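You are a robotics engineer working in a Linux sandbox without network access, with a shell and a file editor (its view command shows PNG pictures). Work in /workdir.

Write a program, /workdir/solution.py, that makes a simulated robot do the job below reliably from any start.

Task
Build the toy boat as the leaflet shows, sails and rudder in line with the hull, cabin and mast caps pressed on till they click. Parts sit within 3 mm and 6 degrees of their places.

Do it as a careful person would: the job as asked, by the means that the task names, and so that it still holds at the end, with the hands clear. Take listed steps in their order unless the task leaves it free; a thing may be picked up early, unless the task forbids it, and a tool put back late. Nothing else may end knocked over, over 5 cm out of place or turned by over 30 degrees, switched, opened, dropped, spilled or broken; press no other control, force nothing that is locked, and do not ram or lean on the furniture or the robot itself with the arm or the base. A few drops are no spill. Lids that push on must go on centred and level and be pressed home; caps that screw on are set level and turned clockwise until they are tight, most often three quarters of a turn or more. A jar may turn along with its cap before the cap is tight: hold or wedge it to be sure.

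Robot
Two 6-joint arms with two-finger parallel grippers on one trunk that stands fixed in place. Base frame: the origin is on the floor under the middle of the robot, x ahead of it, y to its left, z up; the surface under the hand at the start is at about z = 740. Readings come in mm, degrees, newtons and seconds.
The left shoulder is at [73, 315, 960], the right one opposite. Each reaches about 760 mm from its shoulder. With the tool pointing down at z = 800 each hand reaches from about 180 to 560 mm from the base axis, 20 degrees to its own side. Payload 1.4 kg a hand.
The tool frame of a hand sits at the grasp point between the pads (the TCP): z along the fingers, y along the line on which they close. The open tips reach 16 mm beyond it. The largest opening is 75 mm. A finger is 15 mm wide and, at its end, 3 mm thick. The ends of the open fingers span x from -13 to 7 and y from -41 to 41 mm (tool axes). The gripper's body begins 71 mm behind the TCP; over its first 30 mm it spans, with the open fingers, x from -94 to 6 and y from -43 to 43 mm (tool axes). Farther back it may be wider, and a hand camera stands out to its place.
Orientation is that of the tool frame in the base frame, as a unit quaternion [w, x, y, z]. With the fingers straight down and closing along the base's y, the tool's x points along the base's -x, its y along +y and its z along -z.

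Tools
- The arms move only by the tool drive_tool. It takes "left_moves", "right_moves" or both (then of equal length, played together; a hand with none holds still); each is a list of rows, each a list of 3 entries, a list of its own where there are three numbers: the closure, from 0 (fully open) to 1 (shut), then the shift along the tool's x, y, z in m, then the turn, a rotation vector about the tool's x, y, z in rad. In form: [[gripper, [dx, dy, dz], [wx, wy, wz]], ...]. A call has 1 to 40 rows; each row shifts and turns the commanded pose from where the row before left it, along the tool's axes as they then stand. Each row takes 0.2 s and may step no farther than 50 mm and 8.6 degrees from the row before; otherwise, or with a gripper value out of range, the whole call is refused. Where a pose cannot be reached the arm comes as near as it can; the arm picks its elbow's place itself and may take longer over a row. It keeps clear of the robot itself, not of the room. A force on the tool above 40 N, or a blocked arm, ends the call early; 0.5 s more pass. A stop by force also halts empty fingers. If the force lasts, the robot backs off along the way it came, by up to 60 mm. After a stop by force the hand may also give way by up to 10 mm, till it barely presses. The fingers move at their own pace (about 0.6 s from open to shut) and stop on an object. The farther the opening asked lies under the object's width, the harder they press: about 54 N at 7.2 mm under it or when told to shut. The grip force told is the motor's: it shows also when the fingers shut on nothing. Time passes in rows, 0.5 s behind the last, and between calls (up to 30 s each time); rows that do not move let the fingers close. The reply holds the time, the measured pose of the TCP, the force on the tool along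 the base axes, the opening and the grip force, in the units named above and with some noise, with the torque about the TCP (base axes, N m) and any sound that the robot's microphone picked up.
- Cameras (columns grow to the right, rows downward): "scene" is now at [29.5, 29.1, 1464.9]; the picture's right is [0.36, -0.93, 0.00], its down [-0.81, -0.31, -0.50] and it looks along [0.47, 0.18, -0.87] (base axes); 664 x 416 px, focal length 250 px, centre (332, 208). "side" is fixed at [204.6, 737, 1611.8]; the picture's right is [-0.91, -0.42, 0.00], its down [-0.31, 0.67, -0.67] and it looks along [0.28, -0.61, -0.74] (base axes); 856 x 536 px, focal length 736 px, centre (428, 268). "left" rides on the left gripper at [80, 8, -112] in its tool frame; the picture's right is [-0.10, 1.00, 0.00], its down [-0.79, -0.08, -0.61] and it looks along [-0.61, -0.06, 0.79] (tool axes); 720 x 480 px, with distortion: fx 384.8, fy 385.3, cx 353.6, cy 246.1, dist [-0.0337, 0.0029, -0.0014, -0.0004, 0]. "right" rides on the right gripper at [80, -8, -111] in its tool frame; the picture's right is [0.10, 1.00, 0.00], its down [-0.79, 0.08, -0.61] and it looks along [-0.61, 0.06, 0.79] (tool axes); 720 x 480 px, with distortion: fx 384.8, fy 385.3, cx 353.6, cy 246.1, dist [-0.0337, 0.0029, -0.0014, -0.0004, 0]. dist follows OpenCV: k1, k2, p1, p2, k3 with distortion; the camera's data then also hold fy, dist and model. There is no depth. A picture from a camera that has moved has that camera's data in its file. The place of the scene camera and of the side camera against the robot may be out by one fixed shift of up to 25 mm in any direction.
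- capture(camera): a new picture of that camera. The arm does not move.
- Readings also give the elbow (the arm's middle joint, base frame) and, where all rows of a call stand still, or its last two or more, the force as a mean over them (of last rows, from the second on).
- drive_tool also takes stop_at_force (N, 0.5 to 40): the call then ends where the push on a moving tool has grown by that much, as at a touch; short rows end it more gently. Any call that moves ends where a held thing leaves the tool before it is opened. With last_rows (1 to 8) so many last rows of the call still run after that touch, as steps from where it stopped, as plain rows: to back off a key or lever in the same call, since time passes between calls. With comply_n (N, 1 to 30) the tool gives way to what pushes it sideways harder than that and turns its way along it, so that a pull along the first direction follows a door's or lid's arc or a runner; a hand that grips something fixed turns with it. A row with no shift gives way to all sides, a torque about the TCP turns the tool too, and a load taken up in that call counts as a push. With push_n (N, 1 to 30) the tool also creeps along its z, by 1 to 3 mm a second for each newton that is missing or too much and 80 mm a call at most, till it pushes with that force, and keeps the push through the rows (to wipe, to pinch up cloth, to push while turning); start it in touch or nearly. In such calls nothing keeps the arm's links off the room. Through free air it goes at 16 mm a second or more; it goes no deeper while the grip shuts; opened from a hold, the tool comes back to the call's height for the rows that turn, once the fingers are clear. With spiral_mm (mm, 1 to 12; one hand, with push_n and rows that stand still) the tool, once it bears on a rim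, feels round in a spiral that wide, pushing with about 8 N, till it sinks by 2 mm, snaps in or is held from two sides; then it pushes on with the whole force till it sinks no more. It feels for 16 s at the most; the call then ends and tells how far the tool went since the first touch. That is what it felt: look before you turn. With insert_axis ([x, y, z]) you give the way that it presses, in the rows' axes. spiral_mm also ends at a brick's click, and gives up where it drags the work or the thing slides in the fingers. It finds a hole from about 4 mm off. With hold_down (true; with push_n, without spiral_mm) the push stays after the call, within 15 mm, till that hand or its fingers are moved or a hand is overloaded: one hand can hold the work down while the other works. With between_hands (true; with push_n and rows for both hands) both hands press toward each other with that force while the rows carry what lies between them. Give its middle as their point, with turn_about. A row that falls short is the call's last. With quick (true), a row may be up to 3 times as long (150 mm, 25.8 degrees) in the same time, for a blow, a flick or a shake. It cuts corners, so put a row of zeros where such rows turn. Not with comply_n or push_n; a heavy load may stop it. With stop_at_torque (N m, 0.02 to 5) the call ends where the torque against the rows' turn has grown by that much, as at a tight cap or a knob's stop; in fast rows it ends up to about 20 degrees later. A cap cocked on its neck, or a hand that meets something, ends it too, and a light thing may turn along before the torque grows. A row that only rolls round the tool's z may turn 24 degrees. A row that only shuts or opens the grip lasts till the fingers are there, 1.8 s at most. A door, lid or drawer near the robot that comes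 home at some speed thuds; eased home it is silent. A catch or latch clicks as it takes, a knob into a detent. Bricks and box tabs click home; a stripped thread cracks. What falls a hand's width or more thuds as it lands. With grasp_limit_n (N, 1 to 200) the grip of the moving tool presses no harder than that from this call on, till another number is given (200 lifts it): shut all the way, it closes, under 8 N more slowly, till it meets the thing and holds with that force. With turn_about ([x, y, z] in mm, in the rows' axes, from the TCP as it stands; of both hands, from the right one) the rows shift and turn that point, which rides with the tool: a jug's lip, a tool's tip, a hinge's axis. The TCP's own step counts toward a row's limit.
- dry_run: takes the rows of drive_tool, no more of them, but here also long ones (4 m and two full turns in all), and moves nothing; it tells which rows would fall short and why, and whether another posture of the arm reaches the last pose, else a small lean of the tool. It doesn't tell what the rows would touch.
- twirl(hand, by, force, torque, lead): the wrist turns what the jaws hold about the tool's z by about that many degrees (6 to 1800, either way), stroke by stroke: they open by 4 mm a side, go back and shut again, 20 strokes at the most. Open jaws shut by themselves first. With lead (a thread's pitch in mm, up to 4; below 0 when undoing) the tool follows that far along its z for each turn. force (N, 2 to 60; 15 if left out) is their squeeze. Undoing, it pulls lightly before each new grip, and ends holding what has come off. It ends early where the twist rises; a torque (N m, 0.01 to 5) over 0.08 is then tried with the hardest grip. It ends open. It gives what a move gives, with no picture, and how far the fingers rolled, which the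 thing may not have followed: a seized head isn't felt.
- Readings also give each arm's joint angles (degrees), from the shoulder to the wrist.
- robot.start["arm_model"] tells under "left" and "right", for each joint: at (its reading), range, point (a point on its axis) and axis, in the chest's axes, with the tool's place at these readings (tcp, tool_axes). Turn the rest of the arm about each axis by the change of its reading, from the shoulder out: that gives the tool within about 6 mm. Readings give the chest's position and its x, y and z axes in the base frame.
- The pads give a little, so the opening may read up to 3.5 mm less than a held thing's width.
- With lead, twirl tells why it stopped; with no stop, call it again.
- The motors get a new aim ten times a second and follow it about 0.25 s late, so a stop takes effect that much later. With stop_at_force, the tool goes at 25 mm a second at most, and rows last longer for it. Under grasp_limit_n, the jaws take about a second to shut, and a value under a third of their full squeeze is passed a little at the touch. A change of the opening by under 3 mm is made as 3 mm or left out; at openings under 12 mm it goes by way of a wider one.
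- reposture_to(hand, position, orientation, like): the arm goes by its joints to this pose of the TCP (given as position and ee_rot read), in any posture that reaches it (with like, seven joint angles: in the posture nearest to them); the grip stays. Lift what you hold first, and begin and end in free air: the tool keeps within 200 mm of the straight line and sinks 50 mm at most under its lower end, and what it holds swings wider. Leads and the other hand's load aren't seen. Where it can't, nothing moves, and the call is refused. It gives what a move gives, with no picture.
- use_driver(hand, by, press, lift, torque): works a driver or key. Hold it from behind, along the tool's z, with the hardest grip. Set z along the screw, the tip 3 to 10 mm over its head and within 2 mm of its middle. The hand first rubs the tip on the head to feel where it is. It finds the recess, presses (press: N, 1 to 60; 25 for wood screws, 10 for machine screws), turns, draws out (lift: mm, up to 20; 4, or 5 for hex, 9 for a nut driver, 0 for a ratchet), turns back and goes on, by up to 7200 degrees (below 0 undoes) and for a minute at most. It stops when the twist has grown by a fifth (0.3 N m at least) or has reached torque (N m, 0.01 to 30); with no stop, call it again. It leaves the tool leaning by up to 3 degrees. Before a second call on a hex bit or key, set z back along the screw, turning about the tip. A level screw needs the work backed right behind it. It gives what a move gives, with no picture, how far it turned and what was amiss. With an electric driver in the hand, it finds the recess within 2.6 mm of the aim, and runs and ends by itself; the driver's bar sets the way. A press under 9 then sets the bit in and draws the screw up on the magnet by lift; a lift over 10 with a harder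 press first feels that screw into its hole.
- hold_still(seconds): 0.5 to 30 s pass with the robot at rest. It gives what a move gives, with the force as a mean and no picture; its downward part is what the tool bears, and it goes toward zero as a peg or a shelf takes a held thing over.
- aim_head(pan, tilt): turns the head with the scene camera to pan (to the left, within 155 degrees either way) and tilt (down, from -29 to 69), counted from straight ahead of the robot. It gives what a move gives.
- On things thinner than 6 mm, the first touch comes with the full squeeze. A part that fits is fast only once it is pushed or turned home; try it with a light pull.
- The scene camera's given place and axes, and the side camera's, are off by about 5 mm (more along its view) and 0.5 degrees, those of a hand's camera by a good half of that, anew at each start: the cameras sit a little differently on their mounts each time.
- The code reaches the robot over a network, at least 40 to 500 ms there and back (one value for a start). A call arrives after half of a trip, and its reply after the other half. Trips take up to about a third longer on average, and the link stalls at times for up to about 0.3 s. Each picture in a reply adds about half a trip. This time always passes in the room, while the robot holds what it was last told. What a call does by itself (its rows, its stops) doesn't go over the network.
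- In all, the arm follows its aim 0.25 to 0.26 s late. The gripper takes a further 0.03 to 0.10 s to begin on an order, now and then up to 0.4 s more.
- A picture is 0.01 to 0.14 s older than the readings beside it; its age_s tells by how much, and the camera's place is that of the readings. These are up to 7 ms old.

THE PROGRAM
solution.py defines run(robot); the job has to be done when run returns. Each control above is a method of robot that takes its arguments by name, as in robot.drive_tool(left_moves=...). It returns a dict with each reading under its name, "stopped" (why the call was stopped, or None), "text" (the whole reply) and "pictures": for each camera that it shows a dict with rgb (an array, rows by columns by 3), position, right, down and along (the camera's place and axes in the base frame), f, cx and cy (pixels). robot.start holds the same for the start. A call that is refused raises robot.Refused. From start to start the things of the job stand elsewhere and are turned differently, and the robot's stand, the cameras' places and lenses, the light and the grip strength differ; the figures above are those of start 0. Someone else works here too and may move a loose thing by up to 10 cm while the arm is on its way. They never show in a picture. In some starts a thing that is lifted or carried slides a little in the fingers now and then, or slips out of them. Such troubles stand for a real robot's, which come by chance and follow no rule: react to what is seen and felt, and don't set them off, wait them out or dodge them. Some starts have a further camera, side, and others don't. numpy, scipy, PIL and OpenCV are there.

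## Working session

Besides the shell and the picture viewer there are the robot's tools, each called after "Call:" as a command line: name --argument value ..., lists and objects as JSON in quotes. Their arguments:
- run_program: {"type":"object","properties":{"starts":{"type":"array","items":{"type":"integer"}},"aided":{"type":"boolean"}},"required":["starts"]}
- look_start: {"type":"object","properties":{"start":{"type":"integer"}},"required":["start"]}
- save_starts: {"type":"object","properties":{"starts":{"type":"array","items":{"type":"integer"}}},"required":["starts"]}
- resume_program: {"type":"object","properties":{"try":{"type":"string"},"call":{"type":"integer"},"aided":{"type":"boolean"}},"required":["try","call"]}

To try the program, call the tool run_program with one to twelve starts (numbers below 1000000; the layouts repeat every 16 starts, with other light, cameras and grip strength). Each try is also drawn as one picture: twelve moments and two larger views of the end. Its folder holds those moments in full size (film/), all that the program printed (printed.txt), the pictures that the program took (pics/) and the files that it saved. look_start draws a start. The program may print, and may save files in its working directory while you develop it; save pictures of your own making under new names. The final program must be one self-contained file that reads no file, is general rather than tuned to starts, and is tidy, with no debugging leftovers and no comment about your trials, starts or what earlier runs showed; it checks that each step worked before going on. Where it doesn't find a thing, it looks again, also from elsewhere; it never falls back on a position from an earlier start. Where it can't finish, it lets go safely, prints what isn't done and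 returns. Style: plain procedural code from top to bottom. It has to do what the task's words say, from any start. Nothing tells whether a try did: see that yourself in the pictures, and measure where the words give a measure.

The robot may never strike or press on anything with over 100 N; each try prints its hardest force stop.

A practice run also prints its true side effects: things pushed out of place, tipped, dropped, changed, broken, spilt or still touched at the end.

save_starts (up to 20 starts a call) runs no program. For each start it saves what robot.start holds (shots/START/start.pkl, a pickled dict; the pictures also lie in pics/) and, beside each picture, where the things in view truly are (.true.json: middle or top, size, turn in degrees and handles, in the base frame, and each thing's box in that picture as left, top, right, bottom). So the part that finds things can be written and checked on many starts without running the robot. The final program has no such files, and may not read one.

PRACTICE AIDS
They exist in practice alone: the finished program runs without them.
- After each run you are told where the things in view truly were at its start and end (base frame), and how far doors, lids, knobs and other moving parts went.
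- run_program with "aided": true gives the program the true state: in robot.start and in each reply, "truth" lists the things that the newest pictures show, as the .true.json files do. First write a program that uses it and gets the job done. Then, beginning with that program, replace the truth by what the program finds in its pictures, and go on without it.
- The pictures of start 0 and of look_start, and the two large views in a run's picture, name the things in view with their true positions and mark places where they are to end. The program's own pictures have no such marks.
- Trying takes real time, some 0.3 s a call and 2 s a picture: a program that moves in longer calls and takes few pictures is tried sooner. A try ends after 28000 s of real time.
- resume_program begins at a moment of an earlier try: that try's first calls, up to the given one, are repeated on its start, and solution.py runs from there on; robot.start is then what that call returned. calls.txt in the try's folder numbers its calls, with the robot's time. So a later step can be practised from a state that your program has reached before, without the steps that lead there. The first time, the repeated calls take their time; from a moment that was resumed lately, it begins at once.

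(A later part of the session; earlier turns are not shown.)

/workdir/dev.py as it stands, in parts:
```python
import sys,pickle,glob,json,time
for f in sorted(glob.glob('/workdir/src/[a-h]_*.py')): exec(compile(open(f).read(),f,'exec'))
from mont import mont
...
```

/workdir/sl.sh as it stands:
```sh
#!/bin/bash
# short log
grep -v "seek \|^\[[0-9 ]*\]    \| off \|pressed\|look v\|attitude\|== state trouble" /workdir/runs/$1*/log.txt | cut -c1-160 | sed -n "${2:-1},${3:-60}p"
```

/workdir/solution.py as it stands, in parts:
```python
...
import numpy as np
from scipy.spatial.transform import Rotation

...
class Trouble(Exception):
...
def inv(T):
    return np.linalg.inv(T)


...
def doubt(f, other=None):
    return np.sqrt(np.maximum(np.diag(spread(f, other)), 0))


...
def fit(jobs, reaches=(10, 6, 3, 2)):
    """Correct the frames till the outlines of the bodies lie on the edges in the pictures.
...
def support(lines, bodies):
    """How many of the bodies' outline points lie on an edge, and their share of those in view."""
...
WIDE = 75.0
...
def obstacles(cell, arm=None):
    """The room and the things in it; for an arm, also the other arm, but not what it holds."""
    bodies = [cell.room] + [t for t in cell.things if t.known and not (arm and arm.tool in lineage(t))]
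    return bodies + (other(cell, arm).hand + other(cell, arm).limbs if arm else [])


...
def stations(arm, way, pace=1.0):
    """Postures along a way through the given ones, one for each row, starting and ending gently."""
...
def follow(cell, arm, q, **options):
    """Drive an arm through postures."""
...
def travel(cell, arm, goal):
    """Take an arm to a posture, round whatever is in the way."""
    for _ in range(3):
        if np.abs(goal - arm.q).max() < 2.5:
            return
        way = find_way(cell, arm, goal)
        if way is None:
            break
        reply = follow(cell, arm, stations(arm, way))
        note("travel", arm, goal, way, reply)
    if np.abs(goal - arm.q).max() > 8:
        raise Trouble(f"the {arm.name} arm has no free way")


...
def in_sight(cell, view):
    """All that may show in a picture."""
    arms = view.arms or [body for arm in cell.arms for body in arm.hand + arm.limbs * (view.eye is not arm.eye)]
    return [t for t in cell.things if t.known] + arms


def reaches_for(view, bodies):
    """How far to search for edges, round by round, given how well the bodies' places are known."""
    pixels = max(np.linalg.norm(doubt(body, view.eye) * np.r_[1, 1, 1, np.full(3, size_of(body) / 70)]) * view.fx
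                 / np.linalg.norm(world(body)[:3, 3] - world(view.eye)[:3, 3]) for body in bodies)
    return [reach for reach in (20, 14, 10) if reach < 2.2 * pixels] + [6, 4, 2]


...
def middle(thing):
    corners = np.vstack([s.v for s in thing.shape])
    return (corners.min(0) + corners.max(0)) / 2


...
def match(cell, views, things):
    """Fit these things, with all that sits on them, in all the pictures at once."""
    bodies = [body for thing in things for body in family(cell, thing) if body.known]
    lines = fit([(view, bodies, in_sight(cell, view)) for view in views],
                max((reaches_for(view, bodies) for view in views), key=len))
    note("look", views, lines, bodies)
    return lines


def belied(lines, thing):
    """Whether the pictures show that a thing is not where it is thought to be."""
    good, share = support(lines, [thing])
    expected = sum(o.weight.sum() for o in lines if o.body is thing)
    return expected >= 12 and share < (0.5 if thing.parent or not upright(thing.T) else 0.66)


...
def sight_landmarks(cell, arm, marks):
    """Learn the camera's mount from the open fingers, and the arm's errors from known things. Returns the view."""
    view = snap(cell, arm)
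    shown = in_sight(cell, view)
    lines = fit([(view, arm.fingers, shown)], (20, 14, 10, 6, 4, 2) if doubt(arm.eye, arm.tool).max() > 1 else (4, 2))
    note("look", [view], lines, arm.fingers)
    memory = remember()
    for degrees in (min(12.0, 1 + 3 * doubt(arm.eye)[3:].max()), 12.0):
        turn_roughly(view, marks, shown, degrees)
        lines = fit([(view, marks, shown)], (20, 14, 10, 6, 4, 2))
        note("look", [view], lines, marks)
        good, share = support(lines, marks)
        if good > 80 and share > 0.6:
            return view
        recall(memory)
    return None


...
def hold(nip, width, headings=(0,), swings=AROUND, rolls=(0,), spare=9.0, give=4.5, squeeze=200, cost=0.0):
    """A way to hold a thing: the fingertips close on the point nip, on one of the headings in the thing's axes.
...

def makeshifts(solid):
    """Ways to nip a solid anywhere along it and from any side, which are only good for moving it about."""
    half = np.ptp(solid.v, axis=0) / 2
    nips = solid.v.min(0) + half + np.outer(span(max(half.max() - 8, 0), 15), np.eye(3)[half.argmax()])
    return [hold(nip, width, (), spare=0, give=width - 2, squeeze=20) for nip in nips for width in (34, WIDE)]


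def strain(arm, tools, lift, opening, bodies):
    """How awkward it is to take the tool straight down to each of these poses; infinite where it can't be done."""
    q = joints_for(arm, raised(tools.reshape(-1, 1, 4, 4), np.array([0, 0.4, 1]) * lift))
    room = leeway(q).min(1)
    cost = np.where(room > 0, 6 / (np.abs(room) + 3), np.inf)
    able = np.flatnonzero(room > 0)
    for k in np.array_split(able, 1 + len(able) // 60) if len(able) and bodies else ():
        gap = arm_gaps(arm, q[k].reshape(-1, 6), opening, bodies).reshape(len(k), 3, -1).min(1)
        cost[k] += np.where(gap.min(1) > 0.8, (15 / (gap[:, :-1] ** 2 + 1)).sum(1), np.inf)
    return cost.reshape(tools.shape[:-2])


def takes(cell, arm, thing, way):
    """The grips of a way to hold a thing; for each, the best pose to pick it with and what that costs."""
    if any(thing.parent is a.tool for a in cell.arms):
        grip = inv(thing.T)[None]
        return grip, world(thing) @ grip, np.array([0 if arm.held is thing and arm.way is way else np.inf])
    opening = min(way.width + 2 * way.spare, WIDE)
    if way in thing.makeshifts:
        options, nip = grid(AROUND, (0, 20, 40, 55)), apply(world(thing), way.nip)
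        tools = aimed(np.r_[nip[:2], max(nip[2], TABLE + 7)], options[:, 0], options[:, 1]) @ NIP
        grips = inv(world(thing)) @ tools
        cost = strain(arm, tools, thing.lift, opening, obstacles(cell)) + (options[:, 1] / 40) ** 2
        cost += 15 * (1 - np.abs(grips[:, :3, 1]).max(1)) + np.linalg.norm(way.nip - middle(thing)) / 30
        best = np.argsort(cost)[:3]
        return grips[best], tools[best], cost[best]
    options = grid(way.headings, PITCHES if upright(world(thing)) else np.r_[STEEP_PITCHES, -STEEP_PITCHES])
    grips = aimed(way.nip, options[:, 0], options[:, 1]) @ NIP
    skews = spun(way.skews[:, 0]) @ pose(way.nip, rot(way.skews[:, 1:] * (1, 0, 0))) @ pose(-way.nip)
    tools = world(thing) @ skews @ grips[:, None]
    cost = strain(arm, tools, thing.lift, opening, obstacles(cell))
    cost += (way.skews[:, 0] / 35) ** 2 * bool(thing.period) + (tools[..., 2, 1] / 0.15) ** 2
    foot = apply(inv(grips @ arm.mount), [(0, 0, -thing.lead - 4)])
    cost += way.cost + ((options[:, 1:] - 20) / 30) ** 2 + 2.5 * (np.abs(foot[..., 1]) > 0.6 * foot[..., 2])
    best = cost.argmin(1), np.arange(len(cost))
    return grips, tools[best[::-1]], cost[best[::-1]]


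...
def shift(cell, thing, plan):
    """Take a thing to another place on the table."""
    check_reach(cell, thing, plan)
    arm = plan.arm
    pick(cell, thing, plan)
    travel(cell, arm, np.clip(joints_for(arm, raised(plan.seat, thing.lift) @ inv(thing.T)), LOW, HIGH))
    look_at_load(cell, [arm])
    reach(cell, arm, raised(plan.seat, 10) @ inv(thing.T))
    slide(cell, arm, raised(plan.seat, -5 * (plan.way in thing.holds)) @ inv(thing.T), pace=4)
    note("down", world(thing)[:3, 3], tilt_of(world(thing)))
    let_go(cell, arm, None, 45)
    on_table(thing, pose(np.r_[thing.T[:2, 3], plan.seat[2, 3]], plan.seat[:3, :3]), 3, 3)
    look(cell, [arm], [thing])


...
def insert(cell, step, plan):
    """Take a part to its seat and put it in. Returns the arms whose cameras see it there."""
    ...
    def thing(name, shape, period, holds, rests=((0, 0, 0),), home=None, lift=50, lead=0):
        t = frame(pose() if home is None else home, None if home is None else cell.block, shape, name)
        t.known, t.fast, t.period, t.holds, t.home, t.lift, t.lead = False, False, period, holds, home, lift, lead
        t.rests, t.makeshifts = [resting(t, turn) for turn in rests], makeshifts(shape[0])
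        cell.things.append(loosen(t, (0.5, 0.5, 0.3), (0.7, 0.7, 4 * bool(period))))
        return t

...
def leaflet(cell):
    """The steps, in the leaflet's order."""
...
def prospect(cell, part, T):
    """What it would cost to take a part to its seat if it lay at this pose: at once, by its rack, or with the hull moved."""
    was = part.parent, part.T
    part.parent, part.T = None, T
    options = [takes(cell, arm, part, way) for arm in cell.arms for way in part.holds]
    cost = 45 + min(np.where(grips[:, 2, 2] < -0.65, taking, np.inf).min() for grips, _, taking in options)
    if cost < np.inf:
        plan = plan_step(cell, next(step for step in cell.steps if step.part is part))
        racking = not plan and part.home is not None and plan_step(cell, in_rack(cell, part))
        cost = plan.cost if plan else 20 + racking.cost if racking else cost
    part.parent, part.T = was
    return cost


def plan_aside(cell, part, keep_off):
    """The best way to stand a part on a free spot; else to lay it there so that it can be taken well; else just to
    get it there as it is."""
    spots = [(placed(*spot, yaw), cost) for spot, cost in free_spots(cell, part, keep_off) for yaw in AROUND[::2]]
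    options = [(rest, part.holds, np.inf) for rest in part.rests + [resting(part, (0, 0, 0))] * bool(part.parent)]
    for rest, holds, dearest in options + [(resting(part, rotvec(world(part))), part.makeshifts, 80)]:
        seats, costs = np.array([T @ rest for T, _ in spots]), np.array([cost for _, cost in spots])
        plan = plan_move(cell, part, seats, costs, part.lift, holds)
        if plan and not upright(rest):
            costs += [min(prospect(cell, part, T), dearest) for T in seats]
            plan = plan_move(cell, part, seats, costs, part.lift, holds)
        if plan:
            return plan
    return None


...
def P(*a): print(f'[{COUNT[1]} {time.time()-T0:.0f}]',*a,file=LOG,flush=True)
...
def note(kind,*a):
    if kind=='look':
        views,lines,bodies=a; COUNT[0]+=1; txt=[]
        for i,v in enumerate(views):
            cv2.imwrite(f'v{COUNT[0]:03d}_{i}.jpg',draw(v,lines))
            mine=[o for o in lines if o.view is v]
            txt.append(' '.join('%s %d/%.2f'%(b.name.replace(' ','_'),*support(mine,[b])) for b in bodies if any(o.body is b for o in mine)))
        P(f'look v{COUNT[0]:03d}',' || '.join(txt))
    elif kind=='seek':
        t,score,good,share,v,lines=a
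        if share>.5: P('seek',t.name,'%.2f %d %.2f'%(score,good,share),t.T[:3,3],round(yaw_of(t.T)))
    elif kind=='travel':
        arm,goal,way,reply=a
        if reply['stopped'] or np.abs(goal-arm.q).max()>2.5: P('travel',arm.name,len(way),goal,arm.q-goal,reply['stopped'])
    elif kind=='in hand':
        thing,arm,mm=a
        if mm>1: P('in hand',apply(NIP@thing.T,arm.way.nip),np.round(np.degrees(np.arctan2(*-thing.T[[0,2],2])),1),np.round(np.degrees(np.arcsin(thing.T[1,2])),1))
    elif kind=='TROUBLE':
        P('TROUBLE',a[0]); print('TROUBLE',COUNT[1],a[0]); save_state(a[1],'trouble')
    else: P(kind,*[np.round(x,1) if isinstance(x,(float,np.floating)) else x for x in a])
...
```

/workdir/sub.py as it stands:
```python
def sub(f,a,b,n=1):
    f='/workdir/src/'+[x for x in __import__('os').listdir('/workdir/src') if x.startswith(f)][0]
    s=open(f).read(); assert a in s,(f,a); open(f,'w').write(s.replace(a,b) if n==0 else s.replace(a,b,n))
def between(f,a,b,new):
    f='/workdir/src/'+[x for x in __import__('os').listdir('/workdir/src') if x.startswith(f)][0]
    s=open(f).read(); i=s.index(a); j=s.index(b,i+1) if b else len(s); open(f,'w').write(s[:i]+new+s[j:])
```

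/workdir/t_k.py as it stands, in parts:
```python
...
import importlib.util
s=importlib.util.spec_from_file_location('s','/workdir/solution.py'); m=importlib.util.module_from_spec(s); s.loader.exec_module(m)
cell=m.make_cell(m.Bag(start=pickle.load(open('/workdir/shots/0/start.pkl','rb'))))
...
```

```bash
cd /workdir && ./sl.sh 047 31 80 | grep -v "truth [blrm]\|guess"; echo; ./sl.sh 049 41 130 | grep -v "truth [blrm]\|guess\|says"
```

```text
[997 976] travel left 2 [  1.2   5.9 151.9 -20.6  36.2 -40.1] [ 0.5  2.3 -0.3 -2.7 -1.4  2.7] None
[1000 984] in hand [-4.4  0.9  3.4] 60.7 1.9
[1002 998] down [395.6 136.7 743.7] 1.7
[1005 1007] TROUBLE the hull is not where it was
[1021 1040] plan mast cap right 7.6 [  0. -90.   0.] 75.3 [ 0.   0.  12.5]
[1030 1051] at grip mast cap [ 0.2  0.5 -0.7  0.1  0.1  0.1]
[1031 1053] gripped 16.6 18
[1033 1056] in hand [-1.8  0.   0.2] 88.4 -0.1
[1040 1069] in hand [ 0.  -0.1 -2.8] 86.8 -0.1
[1058 1094]   says heard: snap
[1065 1103] seen on mast cap mast 75.0 0.88
[1065 1103] result mast cap [ 0.3 -0.2] -0.1 0.2 0.0 True
[1065 1103] == state cap

[460 490] in hand [ 0.7 -0.1 -1.4] 59.9 -0.0
[463 504] down [367.6 -42.2 742. ] 1.0
[466 508] berth [368.  -42.5] -149.9 5.4 2.1 10.6 True
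[466 508] TROUBLE the white sail is out of reach
[490 550] at grip white sail [ 0.2 -0.2 -0.5 -0.1 -0.4  0. ]
[491 553]   truth white sail [370. 176. 746.] -13.0 90
[491 553] gripped 15.2 75.0
[498 565] down [330.4 118.2 749.3] 90.5
[501 568] TROUBLE the white sail has been moved
[508 585] at grip white sail [ 0.2 -0.5  0.4  0.3  0.3 -0.3]
[509 588]   truth white sail [403. 188. 746.] -164.0 91
[509 588] gripped 15.6 75.0
[515 600] down [423.7 156.8 749. ] 90.1
[518 604] TROUBLE the white sail has been moved
[525 623] at grip white sail [ 0.5 -1.9 -0.2  0.3  0.2  0.2]
[526 626]   truth white sail [290. 216. 746.] -5.0 90
[526 626] gripped 0.0 75.0
[528 628] TROUBLE the fingers missed the white sail
[551 664] at grip white sail [ 0.3 -0.1  0.6  0.  -0.  -0. ]
[552 666]   truth white sail [276. 202. 746.] 15.0 90
[552 666] gripped 15.6 34
[558 678] down [293.4 193.7 749.5] 90.2
[561 682] TROUBLE the white sail has been moved
[569 700] at grip white sail [-1.1 -0.1  0.1  0.1 -0.  -0.5]
[570 702]   truth white sail [410. 169. 746.] 166.0 90
[570 702] gripped 15.6 75.0
[576 709] down [298.2 208.2 749.5] 90.1
[577 710]   truth white sail [388. 160. 746.] 133.0 90
[579 713] TROUBLE the white sail has been moved
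[587 730] at grip white sail [-0.6 -0.   0.  -0.  -0.3 -0. ]
[588 733]   truth white sail [419. 161. 746.] 165.0 90
[588 733] gripped 15.6 75.0
[594 740] down [296.8 207.7 748.8] 89.9
[597 743] TROUBLE the white sail has been moved
[605 761] at grip white sail [-0.5  0.2 -0.   0.1 -0.1 -0.3]
[606 764] gripped 15.6 75.0
[612 771] down [298.4 208.  750. ] 90.4
[615 775] TROUBLE the white sail has been moved
[623 792] at grip white sail [-0.1  1.  -0.3  0.  -0.1 -0.1]
[624 795] gripped 15.6 75.0
[630 802] down [298.2 208.4 749.5] 90.3
[633 806] TROUBLE the white sail has been moved
[633 806] FAILED sail the white sail has been moved
```

```bash
cd /workdir && cat > /tmp/e.py <<'E'
import sys; sys.path.insert(0,'/workdir')
from sub import *
between('g_','def makeshifts(','def strain(','''def makeshifts(solid):
    """Ways to nip a solid anywhere along it and from any side, which are only good for moving it about."""
    half = np.ptp(solid.v, axis=0) / 2
    along = np.linspace(-1, 1, 7) * (half.max() - 4.5) if half.max() > 30 else [0]
    nips = solid.v.min(0) + half + np.outer(along, np.eye(3)[half.argmax()])
    return [hold(nip, width, (), spare=0, give=width - 2, squeeze=20) for nip in nips for width in (30, 50, WIDE)]


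''')
sub('g_','''        cost = strain(arm, tools, thing.lift, opening, obstacles(cell)) + (options[:, 1] / 40) ** 2
        cost += 15 * (1 - np.abs(grips[:, :3, 1]).max(1)) + np.linalg.norm(way.nip - middle(thing)) / 30
''','''        cost = strain(arm, tools, thing.lift, opening, obstacles(cell)) + strain(arm, tools, 4, opening, [thing])
        cost += (options[:, 1] / 40) ** 2 + 15 * (1 - np.abs(grips[:, :3, 1]).max(1))
        cost += np.linalg.norm(way.nip - middle(thing)) / 30
''')
sub('g_','''@ inv(thing.T), pace=4)
    note("down"''','''@ inv(thing.T), pace=4, stop_at_force=25)
    note("down"''')
sub('h_','''    cost = 45 + min(np.where(grips[:, 2, 2] < -0.65, taking, np.inf).min() for grips, _, taking in options)
    if cost < np.inf:
''','''    cost = 45 + min((taking + 60 * np.maximum(grips[:, 2, 2] + 0.65, 0)).min() for grips, _, taking in options)
    if cost < 80:
''')
sub('h_','''part.makeshifts, 80)]''','''part.makeshifts, 200)]''')
sub('e_','''        reply = follow(cell, arm, stations(arm, way))
        note("travel", arm, goal, way, reply)
''','''        follow(cell, arm, stations(arm, way))
        note("travel", arm, goal, way)
''')
sub('x_log','''        arm,goal,way,reply=a
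        if reply['stopped'] or np.abs(goal-arm.q).max()>2.5: P('travel',arm.name,len(way),goal,arm.q-goal,reply['stopped'])''','''        arm,goal,way=a
        if np.abs(goal-arm.q).max()>2.5: P('travel',arm.name,len(way),goal,arm.q-goal)''')
sub('f_','''    lines = fit([(view, arm.fingers, shown)], (20, 14, 10, 6, 4, 2) if doubt(arm.eye, arm.tool).max() > 1 else (4, 2))
    note("look", [view], lines, arm.fingers)
''','''    fit([(view, arm.fingers, shown)], (20, 14, 10, 6, 4, 2) if doubt(arm.eye, arm.tool).max() > 1 else (4, 2))
''')
E
python /tmp/e.py
cat > final.py <<'E'
import glob,re,ast,builtins
head='''"""Builds the toy boat of the leaflet.

All parts are known by their shapes and colours. The shapes are fitted to the pictures, and one joint estimate holds
where the parts are and how far the arms and cameras are from their readings. Each part is picked and put in by sight,
looked at in its seat, and found and fitted anew if it has slipped or sits wrong.
"""

'''
s='\n\n\n'.join(open(f).read().strip() for f in sorted(glob.glob('/workdir/src/[a-h]_*.py')))+'\n'
s=head+re.sub(r'(?m)^ *note\(.*\n','',s)
s=s.replace('''    lines = fit([(view, bodies, in_sight(cell, view)) for view in views],
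                max((reaches_for(view, bodies) for view in views), key=len))
    return lines
''','''    return fit([(view, bodies, in_sight(cell, view)) for view in views],
               max((reaches_for(view, bodies) for view in views), key=len))
''')
tree=ast.parse(s); open('/workdir/solution.py','w').write(s)
loads={n.id for n in ast.walk(tree) if isinstance(n,ast.Name) and isinstance(n.ctx,ast.Load)}
top={n.name for n in tree.body if isinstance(n,(ast.FunctionDef,ast.ClassDef))}|{t.id for n in tree.body if isinstance(n,ast.Assign) for x in n.targets for t in ast.walk(x) if isinstance(t,ast.Name)}
print('unused top:',top-loads-{'run'})
for f in (n for n in tree.body if isinstance(n,ast.FunctionDef)):
    st={n.id for n in ast.walk(f) if isinstance(n,ast.Name) and isinstance(n.ctx,ast.Store)}|{a.arg for a in ast.walk(f) if isinstance(a,ast.arg)}|{n.name for n in ast.walk(f) if isinstance(n,(ast.FunctionDef,ast.ExceptHandler)) and n is not f and n.name}
    ld={n.id for n in ast.walk(f) if isinstance(n,ast.Name) and isinstance(n.ctx,ast.Load)}
    if st-ld-{'_'}: print('unused in',f.name,st-ld-{'_'})
    if ld-st-top-set(dir(builtins))-{'np','cv2','re','Rotation'}: print('undefined in',f.name,ld-st-top-set(dir(builtins))-{'np','cv2','re','Rotation'})
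print(len(s.split('\n')),'lines; longest',max(map(len,s.split('\n'))), 'note' in re.findall(r'\bnote\b(?=\()',s))
E
python final.py
```

```text
unused top: set()
unused in belied {'good'}
1987 lines; longest 147 False
```

```bash
cd /workdir && python - <<'E'
from sub import *
sub('f_','''    good, share = support(lines, [thing])
    expected = sum(o.weight.sum() for o in lines if o.body is thing)
    return expected >= 12 and share < (''','''    expected = sum(o.weight.sum() for o in lines if o.body is thing)
    return expected >= 12 and support(lines, [thing])[1] < (''')
E
python final.py && cp solution.py old/final_1.py && cp -r src old/src_final1; cat st.py
```

```text
unused top: set()
1986 lines; longest 147 False
import sys,glob,re
for d in sorted(sum([glob.glob(f'/workdir/runs/{a}*') for a in sys.argv[1:]],[])):
    out=[];n=s=0; tr=[]
    try: L=open(d+'/log.txt').read().split('\n')
    except FileNotFoundError: continue
    for l in L:
        if '] off ' in l: n+=1; s+=' True ' in l
        if '] adjust ' in l: out.append('adj')
        if 'TROUBLE' in l: tr.append(l.split()[0][1:]+' '+l.split('TROUBLE ')[1].replace('the ',''))
        if '== state' in l and 'trouble' not in l:
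            if n: out.append(f'{l.split()[-1]} {n}/{s}')
            n=s=0
    last=[l for l in L if l.startswith('[')][-1].split()
    print(d.split('/')[-1],last[0][1:],last[1][:-1]+'s','|',' '.join(out)); 
    if tr: print('     ',' ; '.join(tr)[:400])
```

Call:
run_program --starts '[400,401,402,403,404,405,406,407,408,409,410,411]'

```text
start 400: the program ran to its end; ended at 720 s after 650 calls; force stops 0; side effects: none; picture: runs/050_start400/film.png
truly, at the start (base frame, mm): boat hull middle [385.0, 117.0, 773.0], turned 167.0 degrees; ballast weight middle [454.0, -85.0, 756.0], turned 90.0 degrees; life ring middle [613.0, 61.0, 747.0], turned 44.0 degrees; rudder middle [566.0, 375.0, 769.0], turned 119.0 degrees; mast middle [422.0, 430.0, 827.0], turned -61.0 degrees; white sail middle [476.0, 434.0, 831.0], turned -61.0 degrees; mast middle [451.0, 377.0, 827.0], turned -61.0 degrees; red sail middle [520.0, 458.0, 831.0], turned -61.0 degrees; boat cabin middle [354.0, -118.0, 751.0], turned 179.0 degrees; mast cap middle [583.0, 170.0, 750.0], turned -165.0 degrees; mast cap middle [636.0, 3.0, 750.0], turned -10.0 degrees; rigging block middle [485.0, 413.0, 777.0], turned -61.0 degrees
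truly, at the end (base frame, mm): boat hull middle [311.0, 76.0, 773.0], turned -105.0 degrees; ballast weight middle [306.0, 57.0, 779.0], turned 155.0 degrees; life ring middle [334.0, 155.0, 788.0], turned 14.0 degrees; rudder middle [349.0, 217.0, 771.0], turned -105.0 degrees; mast middle [320.0, 113.0, 855.0], turned -126.0 degrees; white sail middle [329.0, 154.0, 858.0], turned -102.0 degrees; mast middle [293.0, 6.0, 855.0], turned -143.0 degrees; red sail middle [304.0, 47.0, 858.0], turned -104.0 degrees; boat cabin middle [306.0, 57.0, 791.0], turned -105.0 degrees; mast cap middle [295.0, 9.0, 930.0], turned 165.0 degrees; mast cap middle [321.0, 116.0, 930.0], turned 22.0 degrees; rigging block middle [485.0, 413.0, 777.0], turned -61.0 degrees
The boat is built.

start 401: the program ran to its end; ended at 786 s after 643 calls; force stops 0; side effects: none; picture: runs/050_start401/film.png
truly, at the start (base frame, mm): boat hull middle [453.0, 102.0, 773.0], turned -12.0 degrees; ballast weight middle [683.0, -97.0, 756.0], turned 103.0 degrees; life ring middle [528.0, -118.0, 747.0], turned 29.0 degrees; rudder middle [544.0, 262.0, 769.0], turned 89.0 degrees; mast middle [447.0, 382.0, 827.0], turned -91.0 degrees; white sail middle [496.0, 359.0, 831.0], turned -91.0 degrees; mast middle [445.0, 322.0, 827.0], turned -91.0 degrees; red sail middle [546.0, 357.0, 831.0], turned -91.0 degrees; boat cabin middle [640.0, -33.0, 751.0], turned -69.0 degrees; mast cap middle [540.0, -27.0, 750.0], turned 151.0 degrees; mast cap middle [654.0, -364.0, 750.0], turned -161.0 degrees; rigging block middle [493.0, 336.0, 777.0], turned -91.0 degrees
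truly, at the end (base frame, mm): boat hull middle [310.0, 62.0, 773.0], turned -90.0 degrees; ballast weight middle [311.0, 43.0, 779.0], turned 147.0 degrees; life ring middle [311.0, 145.0, 788.0], turned 104.0 degrees; rudder middle [311.0, 207.0, 771.0], turned -90.0 degrees; mast middle [311.0, 99.0, 855.0], turned -112.0 degrees; white sail middle [313.0, 141.0, 858.0], turned -93.0 degrees; mast middle [310.0, -11.0, 855.0], turned -132.0 degrees; red sail middle [312.0, 31.0, 859.0], turned -91.0 degrees; boat cabin middle [310.0, 42.0, 791.0], turned -90.0 degrees; mast cap middle [311.0, -8.0, 930.0], turned 165.0 degrees; mast cap middle [311.0, 102.0, 930.0], turned -99.0 degrees; rigging block middle [493.0, 336.0, 777.0], turned -91.0 degrees
The boat is built.

start 402: the program ran to its end; ended at 429 s after 288 calls; force stops 0; side effects: none; picture: runs/050_start402/film.png
truly, at the start (base frame, mm): boat hull middle [530.0, 24.0, 773.0], turned 146.0 degrees; ballast weight middle [323.0, -77.0, 756.0], turned -56.0 degrees; life ring middle [311.0, -247.0, 747.0], turned -121.0 degrees; rudder middle [547.0, 207.0, 769.0], turned 58.0 degrees; mast middle [524.0, 360.0, 827.0], turned -122.0 degrees; white sail middle [555.0, 315.0, 831.0], turned -122.0 degrees; mast middle [492.0, 309.0, 827.0], turned -122.0 degrees; red sail middle [597.0, 288.0, 831.0], turned -122.0 degrees; boat cabin middle [506.0, -249.0, 751.0], turned 126.0 degrees; mast cap middle [566.0, -255.0, 750.0], turned 94.0 degrees; mast cap middle [516.0, -131.0, 750.0], turned 157.0 degrees; rigging block middle [540.0, 297.0, 777.0], turned -122.0 degrees
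truly, at the end (base frame, mm): boat hull middle [351.0, 77.0, 773.0], turned -62.0 degrees; ballast weight middle [360.0, 59.0, 779.0], turned -57.0 degrees; life ring middle [312.0, 150.0, 788.0], turned 130.0 degrees; rudder middle [282.0, 205.0, 771.0], turned -63.0 degrees; mast middle [482.0, 354.0, 827.0], turned -108.0 degrees; white sail middle [528.0, 318.0, 831.0], turned -111.0 degrees; mast middle [466.0, 299.0, 827.0], turned -109.0 degrees; red sail middle [567.0, 305.0, 831.0], turned -99.0 degrees; boat cabin middle [360.0, 60.0, 791.0], turned 118.0 degrees; mast cap middle [566.0, -255.0, 750.0], turned 94.0 degrees; mast cap middle [516.0, -131.0, 750.0], turned 157.0 degrees
Stopped: the right arm has no free way. Not done: fitting the mast, fitting the mast, fitting the red sail, fitting the white sail, fitting the mast cap, fitting the mast cap, looking the boat over, drawing the hands back.

start 403: the program ran to its end; ended at 779 s after 665 calls; force stops 0; side effects: none; picture: runs/050_start403/film.png
truly, at the start (base frame, mm): boat hull middle [440.0, 220.0, 773.0], turned 38.0 degrees; ballast weight middle [493.0, -80.0, 756.0], turned -23.0 degrees; life ring middle [379.0, -58.0, 747.0], turned 117.0 degrees; rudder middle [441.0, 410.0, 769.0], turned 56.0 degrees; mast middle [425.0, 563.0, 827.0], turned -124.0 degrees; white sail middle [454.0, 517.0, 831.0], turned -124.0 degrees; mast middle [391.0, 514.0, 827.0], turned -124.0 degrees; red sail middle [495.0, 489.0, 831.0], turned -124.0 degrees; boat cabin middle [589.0, 9.0, 751.0], turned 115.0 degrees; mast cap middle [421.0, -201.0, 750.0], turned -138.0 degrees; mast cap middle [609.0, -132.0, 750.0], turned -158.0 degrees; rigging block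 middle [439.0, 500.0, 777.0], turned -124.0 degrees
truly, at the end (base frame, mm): boat hull middle [309.0, 39.0, 773.0], turned -105.0 degrees; ballast weight middle [304.0, 19.0, 779.0], turned 9.0 degrees; life ring middle [330.0, 117.0, 788.0], turned 87.0 degrees; rudder middle [348.0, 178.0, 771.0], turned -106.0 degrees; mast middle [319.0, 75.0, 855.0], turned 171.0 degrees; white sail middle [330.0, 115.0, 858.0], turned -106.0 degrees; mast middle [290.0, -31.0, 855.0], turned 129.0 degrees; red sail middle [302.0, 9.0, 858.0], turned -106.0 degrees; boat cabin middle [304.0, 19.0, 791.0], turned 74.0 degrees; mast cap middle [319.0, 78.0, 931.0], turned -155.0 degrees; mast cap middle [292.0, -29.0, 930.0], turned -128.0 degrees; rigging block middle [424.0, 504.0, 777.0], turned -117.0 degrees
The boat is built.

start 404: the program ran to its end; ended at 981 s after 780 calls; force stops 0; side effects: none; picture: runs/050_start404/film.png
truly, at the start (base frame, mm): boat hull middle [579.0, -14.0, 773.0], turned 7.0 degrees; ballast weight middle [334.0, -126.0, 756.0], turned -1.0 degrees; life ring middle [568.0, -459.0, 747.0], turned 172.0 degrees; rudder middle [606.0, 127.0, 769.0], turned 106.0 degrees; mast middle [478.0, 212.0, 827.0], turned -74.0 degrees; white sail middle [532.0, 204.0, 831.0], turned -74.0 degrees; mast middle [494.0, 154.0, 827.0], turned -74.0 degrees; red sail middle [580.0, 218.0, 831.0], turned -74.0 degrees; boat cabin middle [552.0, -189.0, 751.0], turned 0.0 degrees; mast cap middle [445.0, -159.0, 750.0], turned -64.0 degrees; mast cap middle [537.0, -360.0, 750.0], turned -171.0 degrees; rigging block middle [536.0, 182.0, 777.0], turned -74.0 degrees
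truly, at the end (base frame, mm): boat hull middle [308.0, 60.0, 773.0], turned -89.0 degrees; ballast weight middle [308.0, 40.0, 779.0], turned 44.0 degrees; life ring middle [308.0, 143.0, 788.0], turned -48.0 degrees; rudder middle [306.0, 205.0, 771.0], turned -89.0 degrees; mast middle [307.0, 98.0, 855.0], turned -112.0 degrees; white sail middle [307.0, 139.0, 858.0], turned -90.0 degrees; mast middle [308.0, -12.0, 855.0], turned -142.0 degrees; red sail middle [309.0, 30.0, 858.0], turned -91.0 degrees; boat cabin middle [308.0, 40.0, 791.0], turned 90.0 degrees; mast cap middle [307.0, -9.0, 930.0], turned -76.0 degrees; mast cap middle [307.0, 100.0, 930.0], turned 20.0 degrees
The boat is built.

start 405: the program ran to its end; ended at 833 s after 693 calls; force stops 0; side effects: none; picture: runs/050_start405/film.png
truly, at the start (base frame, mm): boat hull middle [500.0, -79.0, 773.0], turned -104.0 degrees; ballast weight middle [525.0, -286.0, 756.0], turned 121.0 degrees; life ring middle [647.0, -373.0, 747.0], turned 67.0 degrees; rudder middle [454.0, 167.0, 769.0], turned 60.0 degrees; mast middle [425.0, 318.0, 827.0], turned -120.0 degrees; white sail middle [458.0, 274.0, 831.0], turned -120.0 degrees; mast middle [396.0, 266.0, 827.0], turned -120.0 degrees; red sail middle [501.0, 250.0, 831.0], turned -120.0 degrees; boat cabin middle [398.0, -352.0, 751.0], turned -164.0 degrees; mast cap middle [580.0, -366.0, 750.0], turned -134.0 degrees; mast cap middle [664.0, 2.0, 750.0], turned -27.0 degrees; rigging block middle [445.0, 256.0, 777.0], turned -120.0 degrees
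truly, at the end (base frame, mm): boat hull middle [307.0, -2.0, 773.0], turned -78.0 degrees; ballast weight middle [311.0, -21.0, 779.0], turned -165.0 degrees; life ring middle [289.0, 78.0, 788.0], turned 141.0 degrees; rudder middle [276.0, 140.0, 771.0], turned -78.0 degrees; mast middle [299.0, 34.0, 855.0], turned 178.0 degrees; white sail middle [291.0, 75.0, 858.0], turned -79.0 degrees; mast middle [322.0, -73.0, 855.0], turned -151.0 degrees; red sail middle [313.0, -32.0, 858.0], turned -78.0 degrees; boat cabin middle [311.0, -22.0, 791.0], turned -78.0 degrees; mast cap middle [298.0, 37.0, 930.0], turned -88.0 degrees; mast cap middle [322.0, -70.0, 930.0], turned -60.0 degrees
The boat is built.

start 406: the program ran to its end; ended at 934 s after 645 calls; force stops 0; side effects: none; picture: runs/050_start406/film.png
truly, at the start (base frame, mm): boat hull middle [539.0, -35.0, 773.0], turned 70.0 degrees; ballast weight middle [364.0, 46.0, 756.0], turned 120.0 degrees; life ring middle [286.0, -319.0, 747.0], turned 16.0 degrees; rudder middle [420.0, 213.0, 769.0], turned 56.0 degrees; mast middle [403.0, 366.0, 827.0], turned -124.0 degrees; white sail middle [432.0, 320.0, 831.0], turned -124.0 degrees; mast middle [370.0, 317.0, 827.0], turned -124.0 degrees; red sail middle [473.0, 292.0, 831.0], turned -124.0 degrees; boat cabin middle [554.0, -362.0, 751.0], turned -59.0 degrees; mast cap middle [547.0, -230.0, 750.0], turned 90.0 degrees; mast cap middle [587.0, -248.0, 750.0], turned -75.0 degrees; rigging block middle [417.0, 302.0, 777.0], turned -124.0 degrees
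truly, at the end (base frame, mm): boat hull middle [311.0, 22.0, 773.0], turned -76.0 degrees; ballast weight middle [317.0, 3.0, 779.0], turned 101.0 degrees; life ring middle [291.0, 101.0, 788.0], turned 30.0 degrees; rudder middle [276.0, 162.0, 771.0], turned -77.0 degrees; mast middle [302.0, 58.0, 855.0], turned 172.0 degrees; white sail middle [290.0, 98.0, 858.0], turned -74.0 degrees; mast middle [328.0, -49.0, 855.0], turned -130.0 degrees; red sail middle [317.0, -9.0, 858.0], turned -75.0 degrees; boat cabin middle [316.0, 2.0, 791.0], turned 104.0 degrees; mast cap middle [326.0, -46.0, 930.0], turned 150.0 degrees; mast cap middle [301.0, 61.0, 930.0], turned -22.0 degrees; rigging block middle [404.0, 306.0, 777.0], turned -117.0 degrees
The boat is built.

start 407: the program ran to its end; ended at 682 s after 582 calls; force stops 0; side effects: none; picture: runs/050_start407/film.png
truly, at the start (base frame, mm): boat hull middle [387.0, -274.0, 773.0], turned -144.0 degrees; ballast weight middle [531.0, 88.0, 756.0], turned 38.0 degrees; life ring middle [565.0, -8.0, 747.0], turned 125.0 degrees; rudder middle [456.0, 222.0, 769.0], turned 57.0 degrees; mast middle [435.0, 375.0, 827.0], turned -123.0 degrees; white sail middle [465.0, 329.0, 831.0], turned -123.0 degrees; mast middle [403.0, 324.0, 827.0], turned -123.0 degrees; red sail middle [508.0, 302.0, 831.0], turned -123.0 degrees; boat cabin middle [682.0, -317.0, 751.0], turned -3.0 degrees; mast cap middle [468.0, -9.0, 750.0], turned 170.0 degrees; mast cap middle [647.0, -80.0, 750.0], turned 160.0 degrees; rigging block middle [451.0, 311.0, 777.0], turned -123.0 degrees
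truly, at the end (base frame, mm): boat hull middle [315.0, 35.0, 773.0], turned -91.0 degrees; ballast weight middle [316.0, 14.0, 779.0], turned -2.0 degrees; life ring middle [317.0, 118.0, 788.0], turned 173.0 degrees; rudder middle [317.0, 180.0, 771.0], turned -91.0 degrees; mast middle [317.0, 72.0, 855.0], turned 172.0 degrees; white sail middle [317.0, 114.0, 858.0], turned -90.0 degrees; mast middle [316.0, -38.0, 855.0], turned -128.0 degrees; red sail middle [317.0, 4.0, 858.0], turned -91.0 degrees; boat cabin middle [315.0, 15.0, 791.0], turned 89.0 degrees; mast cap middle [318.0, 76.0, 930.0], turned -160.0 degrees; mast cap middle [317.0, -34.0, 930.0], turned -172.0 degrees; rigging block middle [451.0, 311.0, 777.0], turned -122.0 degrees
The boat is built.

start 408: the program ran to its end; ended at 750 s after 688 calls; force stops 0; side effects: none; picture: runs/050_start408/film.png
truly, at the start (base frame, mm): boat hull middle [609.0, 38.0, 773.0], turned 100.0 degrees; ballast weight middle [488.0, 8.0, 756.0], turned -76.0 degrees; life ring middle [465.0, 207.0, 747.0], turned -139.0 degrees; rudder middle [594.0, 337.0, 769.0], turned 130.0 degrees; mast middle [441.0, 364.0, 827.0], turned -50.0 degrees; white sail middle [494.0, 379.0, 831.0], turned -50.0 degrees; mast middle [480.0, 318.0, 827.0], turned -50.0 degrees; red sail middle [533.0, 411.0, 831.0], turned -50.0 degrees; boat cabin middle [401.0, -224.0, 751.0], turned 29.0 degrees; mast cap middle [543.0, -323.0, 750.0], turned 79.0 degrees; mast cap middle [435.0, 64.0, 750.0], turned 177.0 degrees; rigging block middle [507.0, 360.0, 777.0], turned -50.0 degrees
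truly, at the end (base frame, mm): boat hull middle [305.0, 35.0, 773.0], turned -106.0 degrees; ballast weight middle [299.0, 16.0, 779.0], turned -45.0 degrees; life ring middle [327.0, 113.0, 788.0], turned 132.0 degrees; rudder middle [345.0, 174.0, 771.0], turned -106.0 degrees; mast middle [316.0, 71.0, 855.0], turned -113.0 degrees; white sail middle [327.0, 111.0, 858.0], turned -105.0 degrees; mast middle [285.0, -35.0, 855.0], turned -138.0 degrees; red sail middle [297.0, 6.0, 858.0], turned -105.0 degrees; boat cabin middle [300.0, 16.0, 791.0], turned 74.0 degrees; mast cap middle [318.0, 74.0, 930.0], turned 137.0 degrees; mast cap middle [287.0, -32.0, 930.0], turned 130.0 degrees; rigging block middle [507.0, 360.0, 777.0], turned -50.0 degrees
The boat is built.

start 409: the program ran to its end; ended at 829 s after 724 calls; force stops 0; side effects: none; picture: runs/050_start409/film.png
truly, at the start (base frame, mm): boat hull middle [532.0, -50.0, 773.0], turned -91.0 degrees; ballast weight middle [416.0, 111.0, 756.0], turned -176.0 degrees; life ring middle [584.0, -238.0, 747.0], turned -174.0 degrees; rudder middle [404.0, 186.0, 769.0], turned 57.0 degrees; mast middle [384.0, 340.0, 827.0], turned -123.0 degrees; white sail middle [414.0, 294.0, 831.0], turned -123.0 degrees; mast middle [351.0, 289.0, 827.0], turned -123.0 degrees; red sail middle [456.0, 266.0, 831.0], turned -123.0 degrees; boat cabin middle [501.0, -297.0, 751.0], turned -170.0 degrees; mast cap middle [670.0, 18.0, 750.0], turned -179.0 degrees; mast cap middle [315.0, 50.0, 750.0], turned 161.0 degrees; rigging block middle [399.0, 276.0, 777.0], turned -123.0 degrees
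truly, at the end (base frame, mm): boat hull middle [313.0, 0.0, 773.0], turned -75.0 degrees; ballast weight middle [319.0, -20.0, 779.0], turned 169.0 degrees; life ring middle [292.0, 79.0, 788.0], turned 141.0 degrees; rudder middle [275.0, 139.0, 771.0], turned -75.0 degrees; mast middle [304.0, 36.0, 855.0], turned 178.0 degrees; white sail middle [294.0, 76.0, 858.0], turned -76.0 degrees; mast middle [331.0, -71.0, 855.0], turned 141.0 degrees; red sail middle [321.0, -30.0, 858.0], turned -76.0 degrees; boat cabin middle [318.0, -20.0, 791.0], turned -75.0 degrees; mast cap middle [303.0, 38.0, 930.0], turned -175.0 degrees; mast cap middle [329.0, -68.0, 930.0], turned -19.0 degrees; rigging block middle [378.0, 277.0, 777.0], turned -110.0 degrees
The boat is built.

start 410: the program ran to its end; ended at 788 s after 561 calls; force stops 0; side effects: none; picture: runs/050_start410/film.png
truly, at the start (base frame, mm): boat hull middle [410.0, 215.0, 773.0], turned 28.0 degrees; ballast weight middle [610.0, 259.0, 756.0], turned 40.0 degrees; life ring middle [608.0, 53.0, 747.0], turned 141.0 degrees; rudder middle [545.0, 462.0, 769.0], turned 119.0 degrees; mast middle [401.0, 517.0, 827.0], turned -61.0 degrees; white sail middle [455.0, 522.0, 831.0], turned -61.0 degrees; mast middle [430.0, 465.0, 827.0], turned -61.0 degrees; red sail middle [499.0, 546.0, 831.0], turned -61.0 degrees; boat cabin middle [647.0, -60.0, 751.0], turned -38.0 degrees; mast cap middle [428.0, 42.0, 750.0], turned -128.0 degrees; mast cap middle [446.0, -28.0, 750.0], turned 62.0 degrees; rigging block middle [464.0, 501.0, 777.0], turned -61.0 degrees
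truly, at the end (base frame, mm): boat hull middle [306.0, 61.0, 773.0], turned -75.0 degrees; ballast weight middle [311.0, 41.0, 779.0], turned -15.0 degrees; life ring middle [285.0, 140.0, 788.0], turned 94.0 degrees; rudder middle [269.0, 201.0, 771.0], turned -76.0 degrees; mast middle [296.0, 97.0, 855.0], turned -122.0 degrees; white sail middle [285.0, 137.0, 858.0], turned -74.0 degrees; mast middle [325.0, -9.0, 855.0], turned -134.0 degrees; red sail middle [315.0, 31.0, 858.0], turned -76.0 degrees; boat cabin middle [311.0, 41.0, 791.0], turned 105.0 degrees; mast cap middle [324.0, -7.0, 930.0], turned -159.0 degrees; mast cap middle [296.0, 100.0, 930.0], turned 119.0 degrees; rigging block middle [464.0, 501.0, 777.0], turned -61.0 degrees
The boat is built.

start 411: the program ran to its end; ended at 866 s after 593 calls; force stops 0; side effects: none; picture: runs/050_start411/film.png
truly, at the start (base frame, mm): boat hull middle [332.0, 219.0, 773.0], turned -98.0 degrees; ballast weight middle [460.0, 44.0, 756.0], turned -54.0 degrees; life ring middle [563.0, 71.0, 747.0], turned -76.0 degrees; rudder middle [556.0, 530.0, 769.0], turned 123.0 degrees; mast middle [408.0, 575.0, 827.0], turned -57.0 degrees; white sail middle [462.0, 584.0, 831.0], turned -57.0 degrees; mast middle [440.0, 525.0, 827.0], turned -57.0 degrees; red sail middle [504.0, 611.0, 831.0], turned -57.0 degrees; boat cabin middle [587.0, -86.0, 751.0], turned 81.0 degrees; mast cap middle [501.0, 162.0, 750.0], turned -44.0 degrees; mast cap middle [430.0, -38.0, 750.0], turned -164.0 degrees; rigging block middle [472.0, 563.0, 777.0], turned -57.0 degrees
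truly, at the end (base frame, mm): boat hull middle [312.0, 42.0, 773.0], turned -86.0 degrees; ballast weight middle [313.0, 22.0, 779.0], turned -77.0 degrees; life ring middle [307.0, 123.0, 788.0], turned -102.0 degrees; rudder middle [302.0, 186.0, 771.0], turned -87.0 degrees; mast middle [309.0, 79.0, 855.0], turned -139.0 degrees; white sail middle [304.0, 121.0, 858.0], turned -83.0 degrees; mast middle [316.0, -30.0, 855.0], turned -139.0 degrees; red sail middle [313.0, 11.0, 858.0], turned -86.0 degrees; boat cabin middle [314.0, 22.0, 791.0], turned 94.0 degrees; mast cap middle [315.0, -27.0, 930.0], turned -55.0 degrees; mast cap middle [308.0, 83.0, 930.0], turned -117.0 degrees; rigging block middle [472.0, 563.0, 777.0], turned -57.0 degrees
The boat is built.
```

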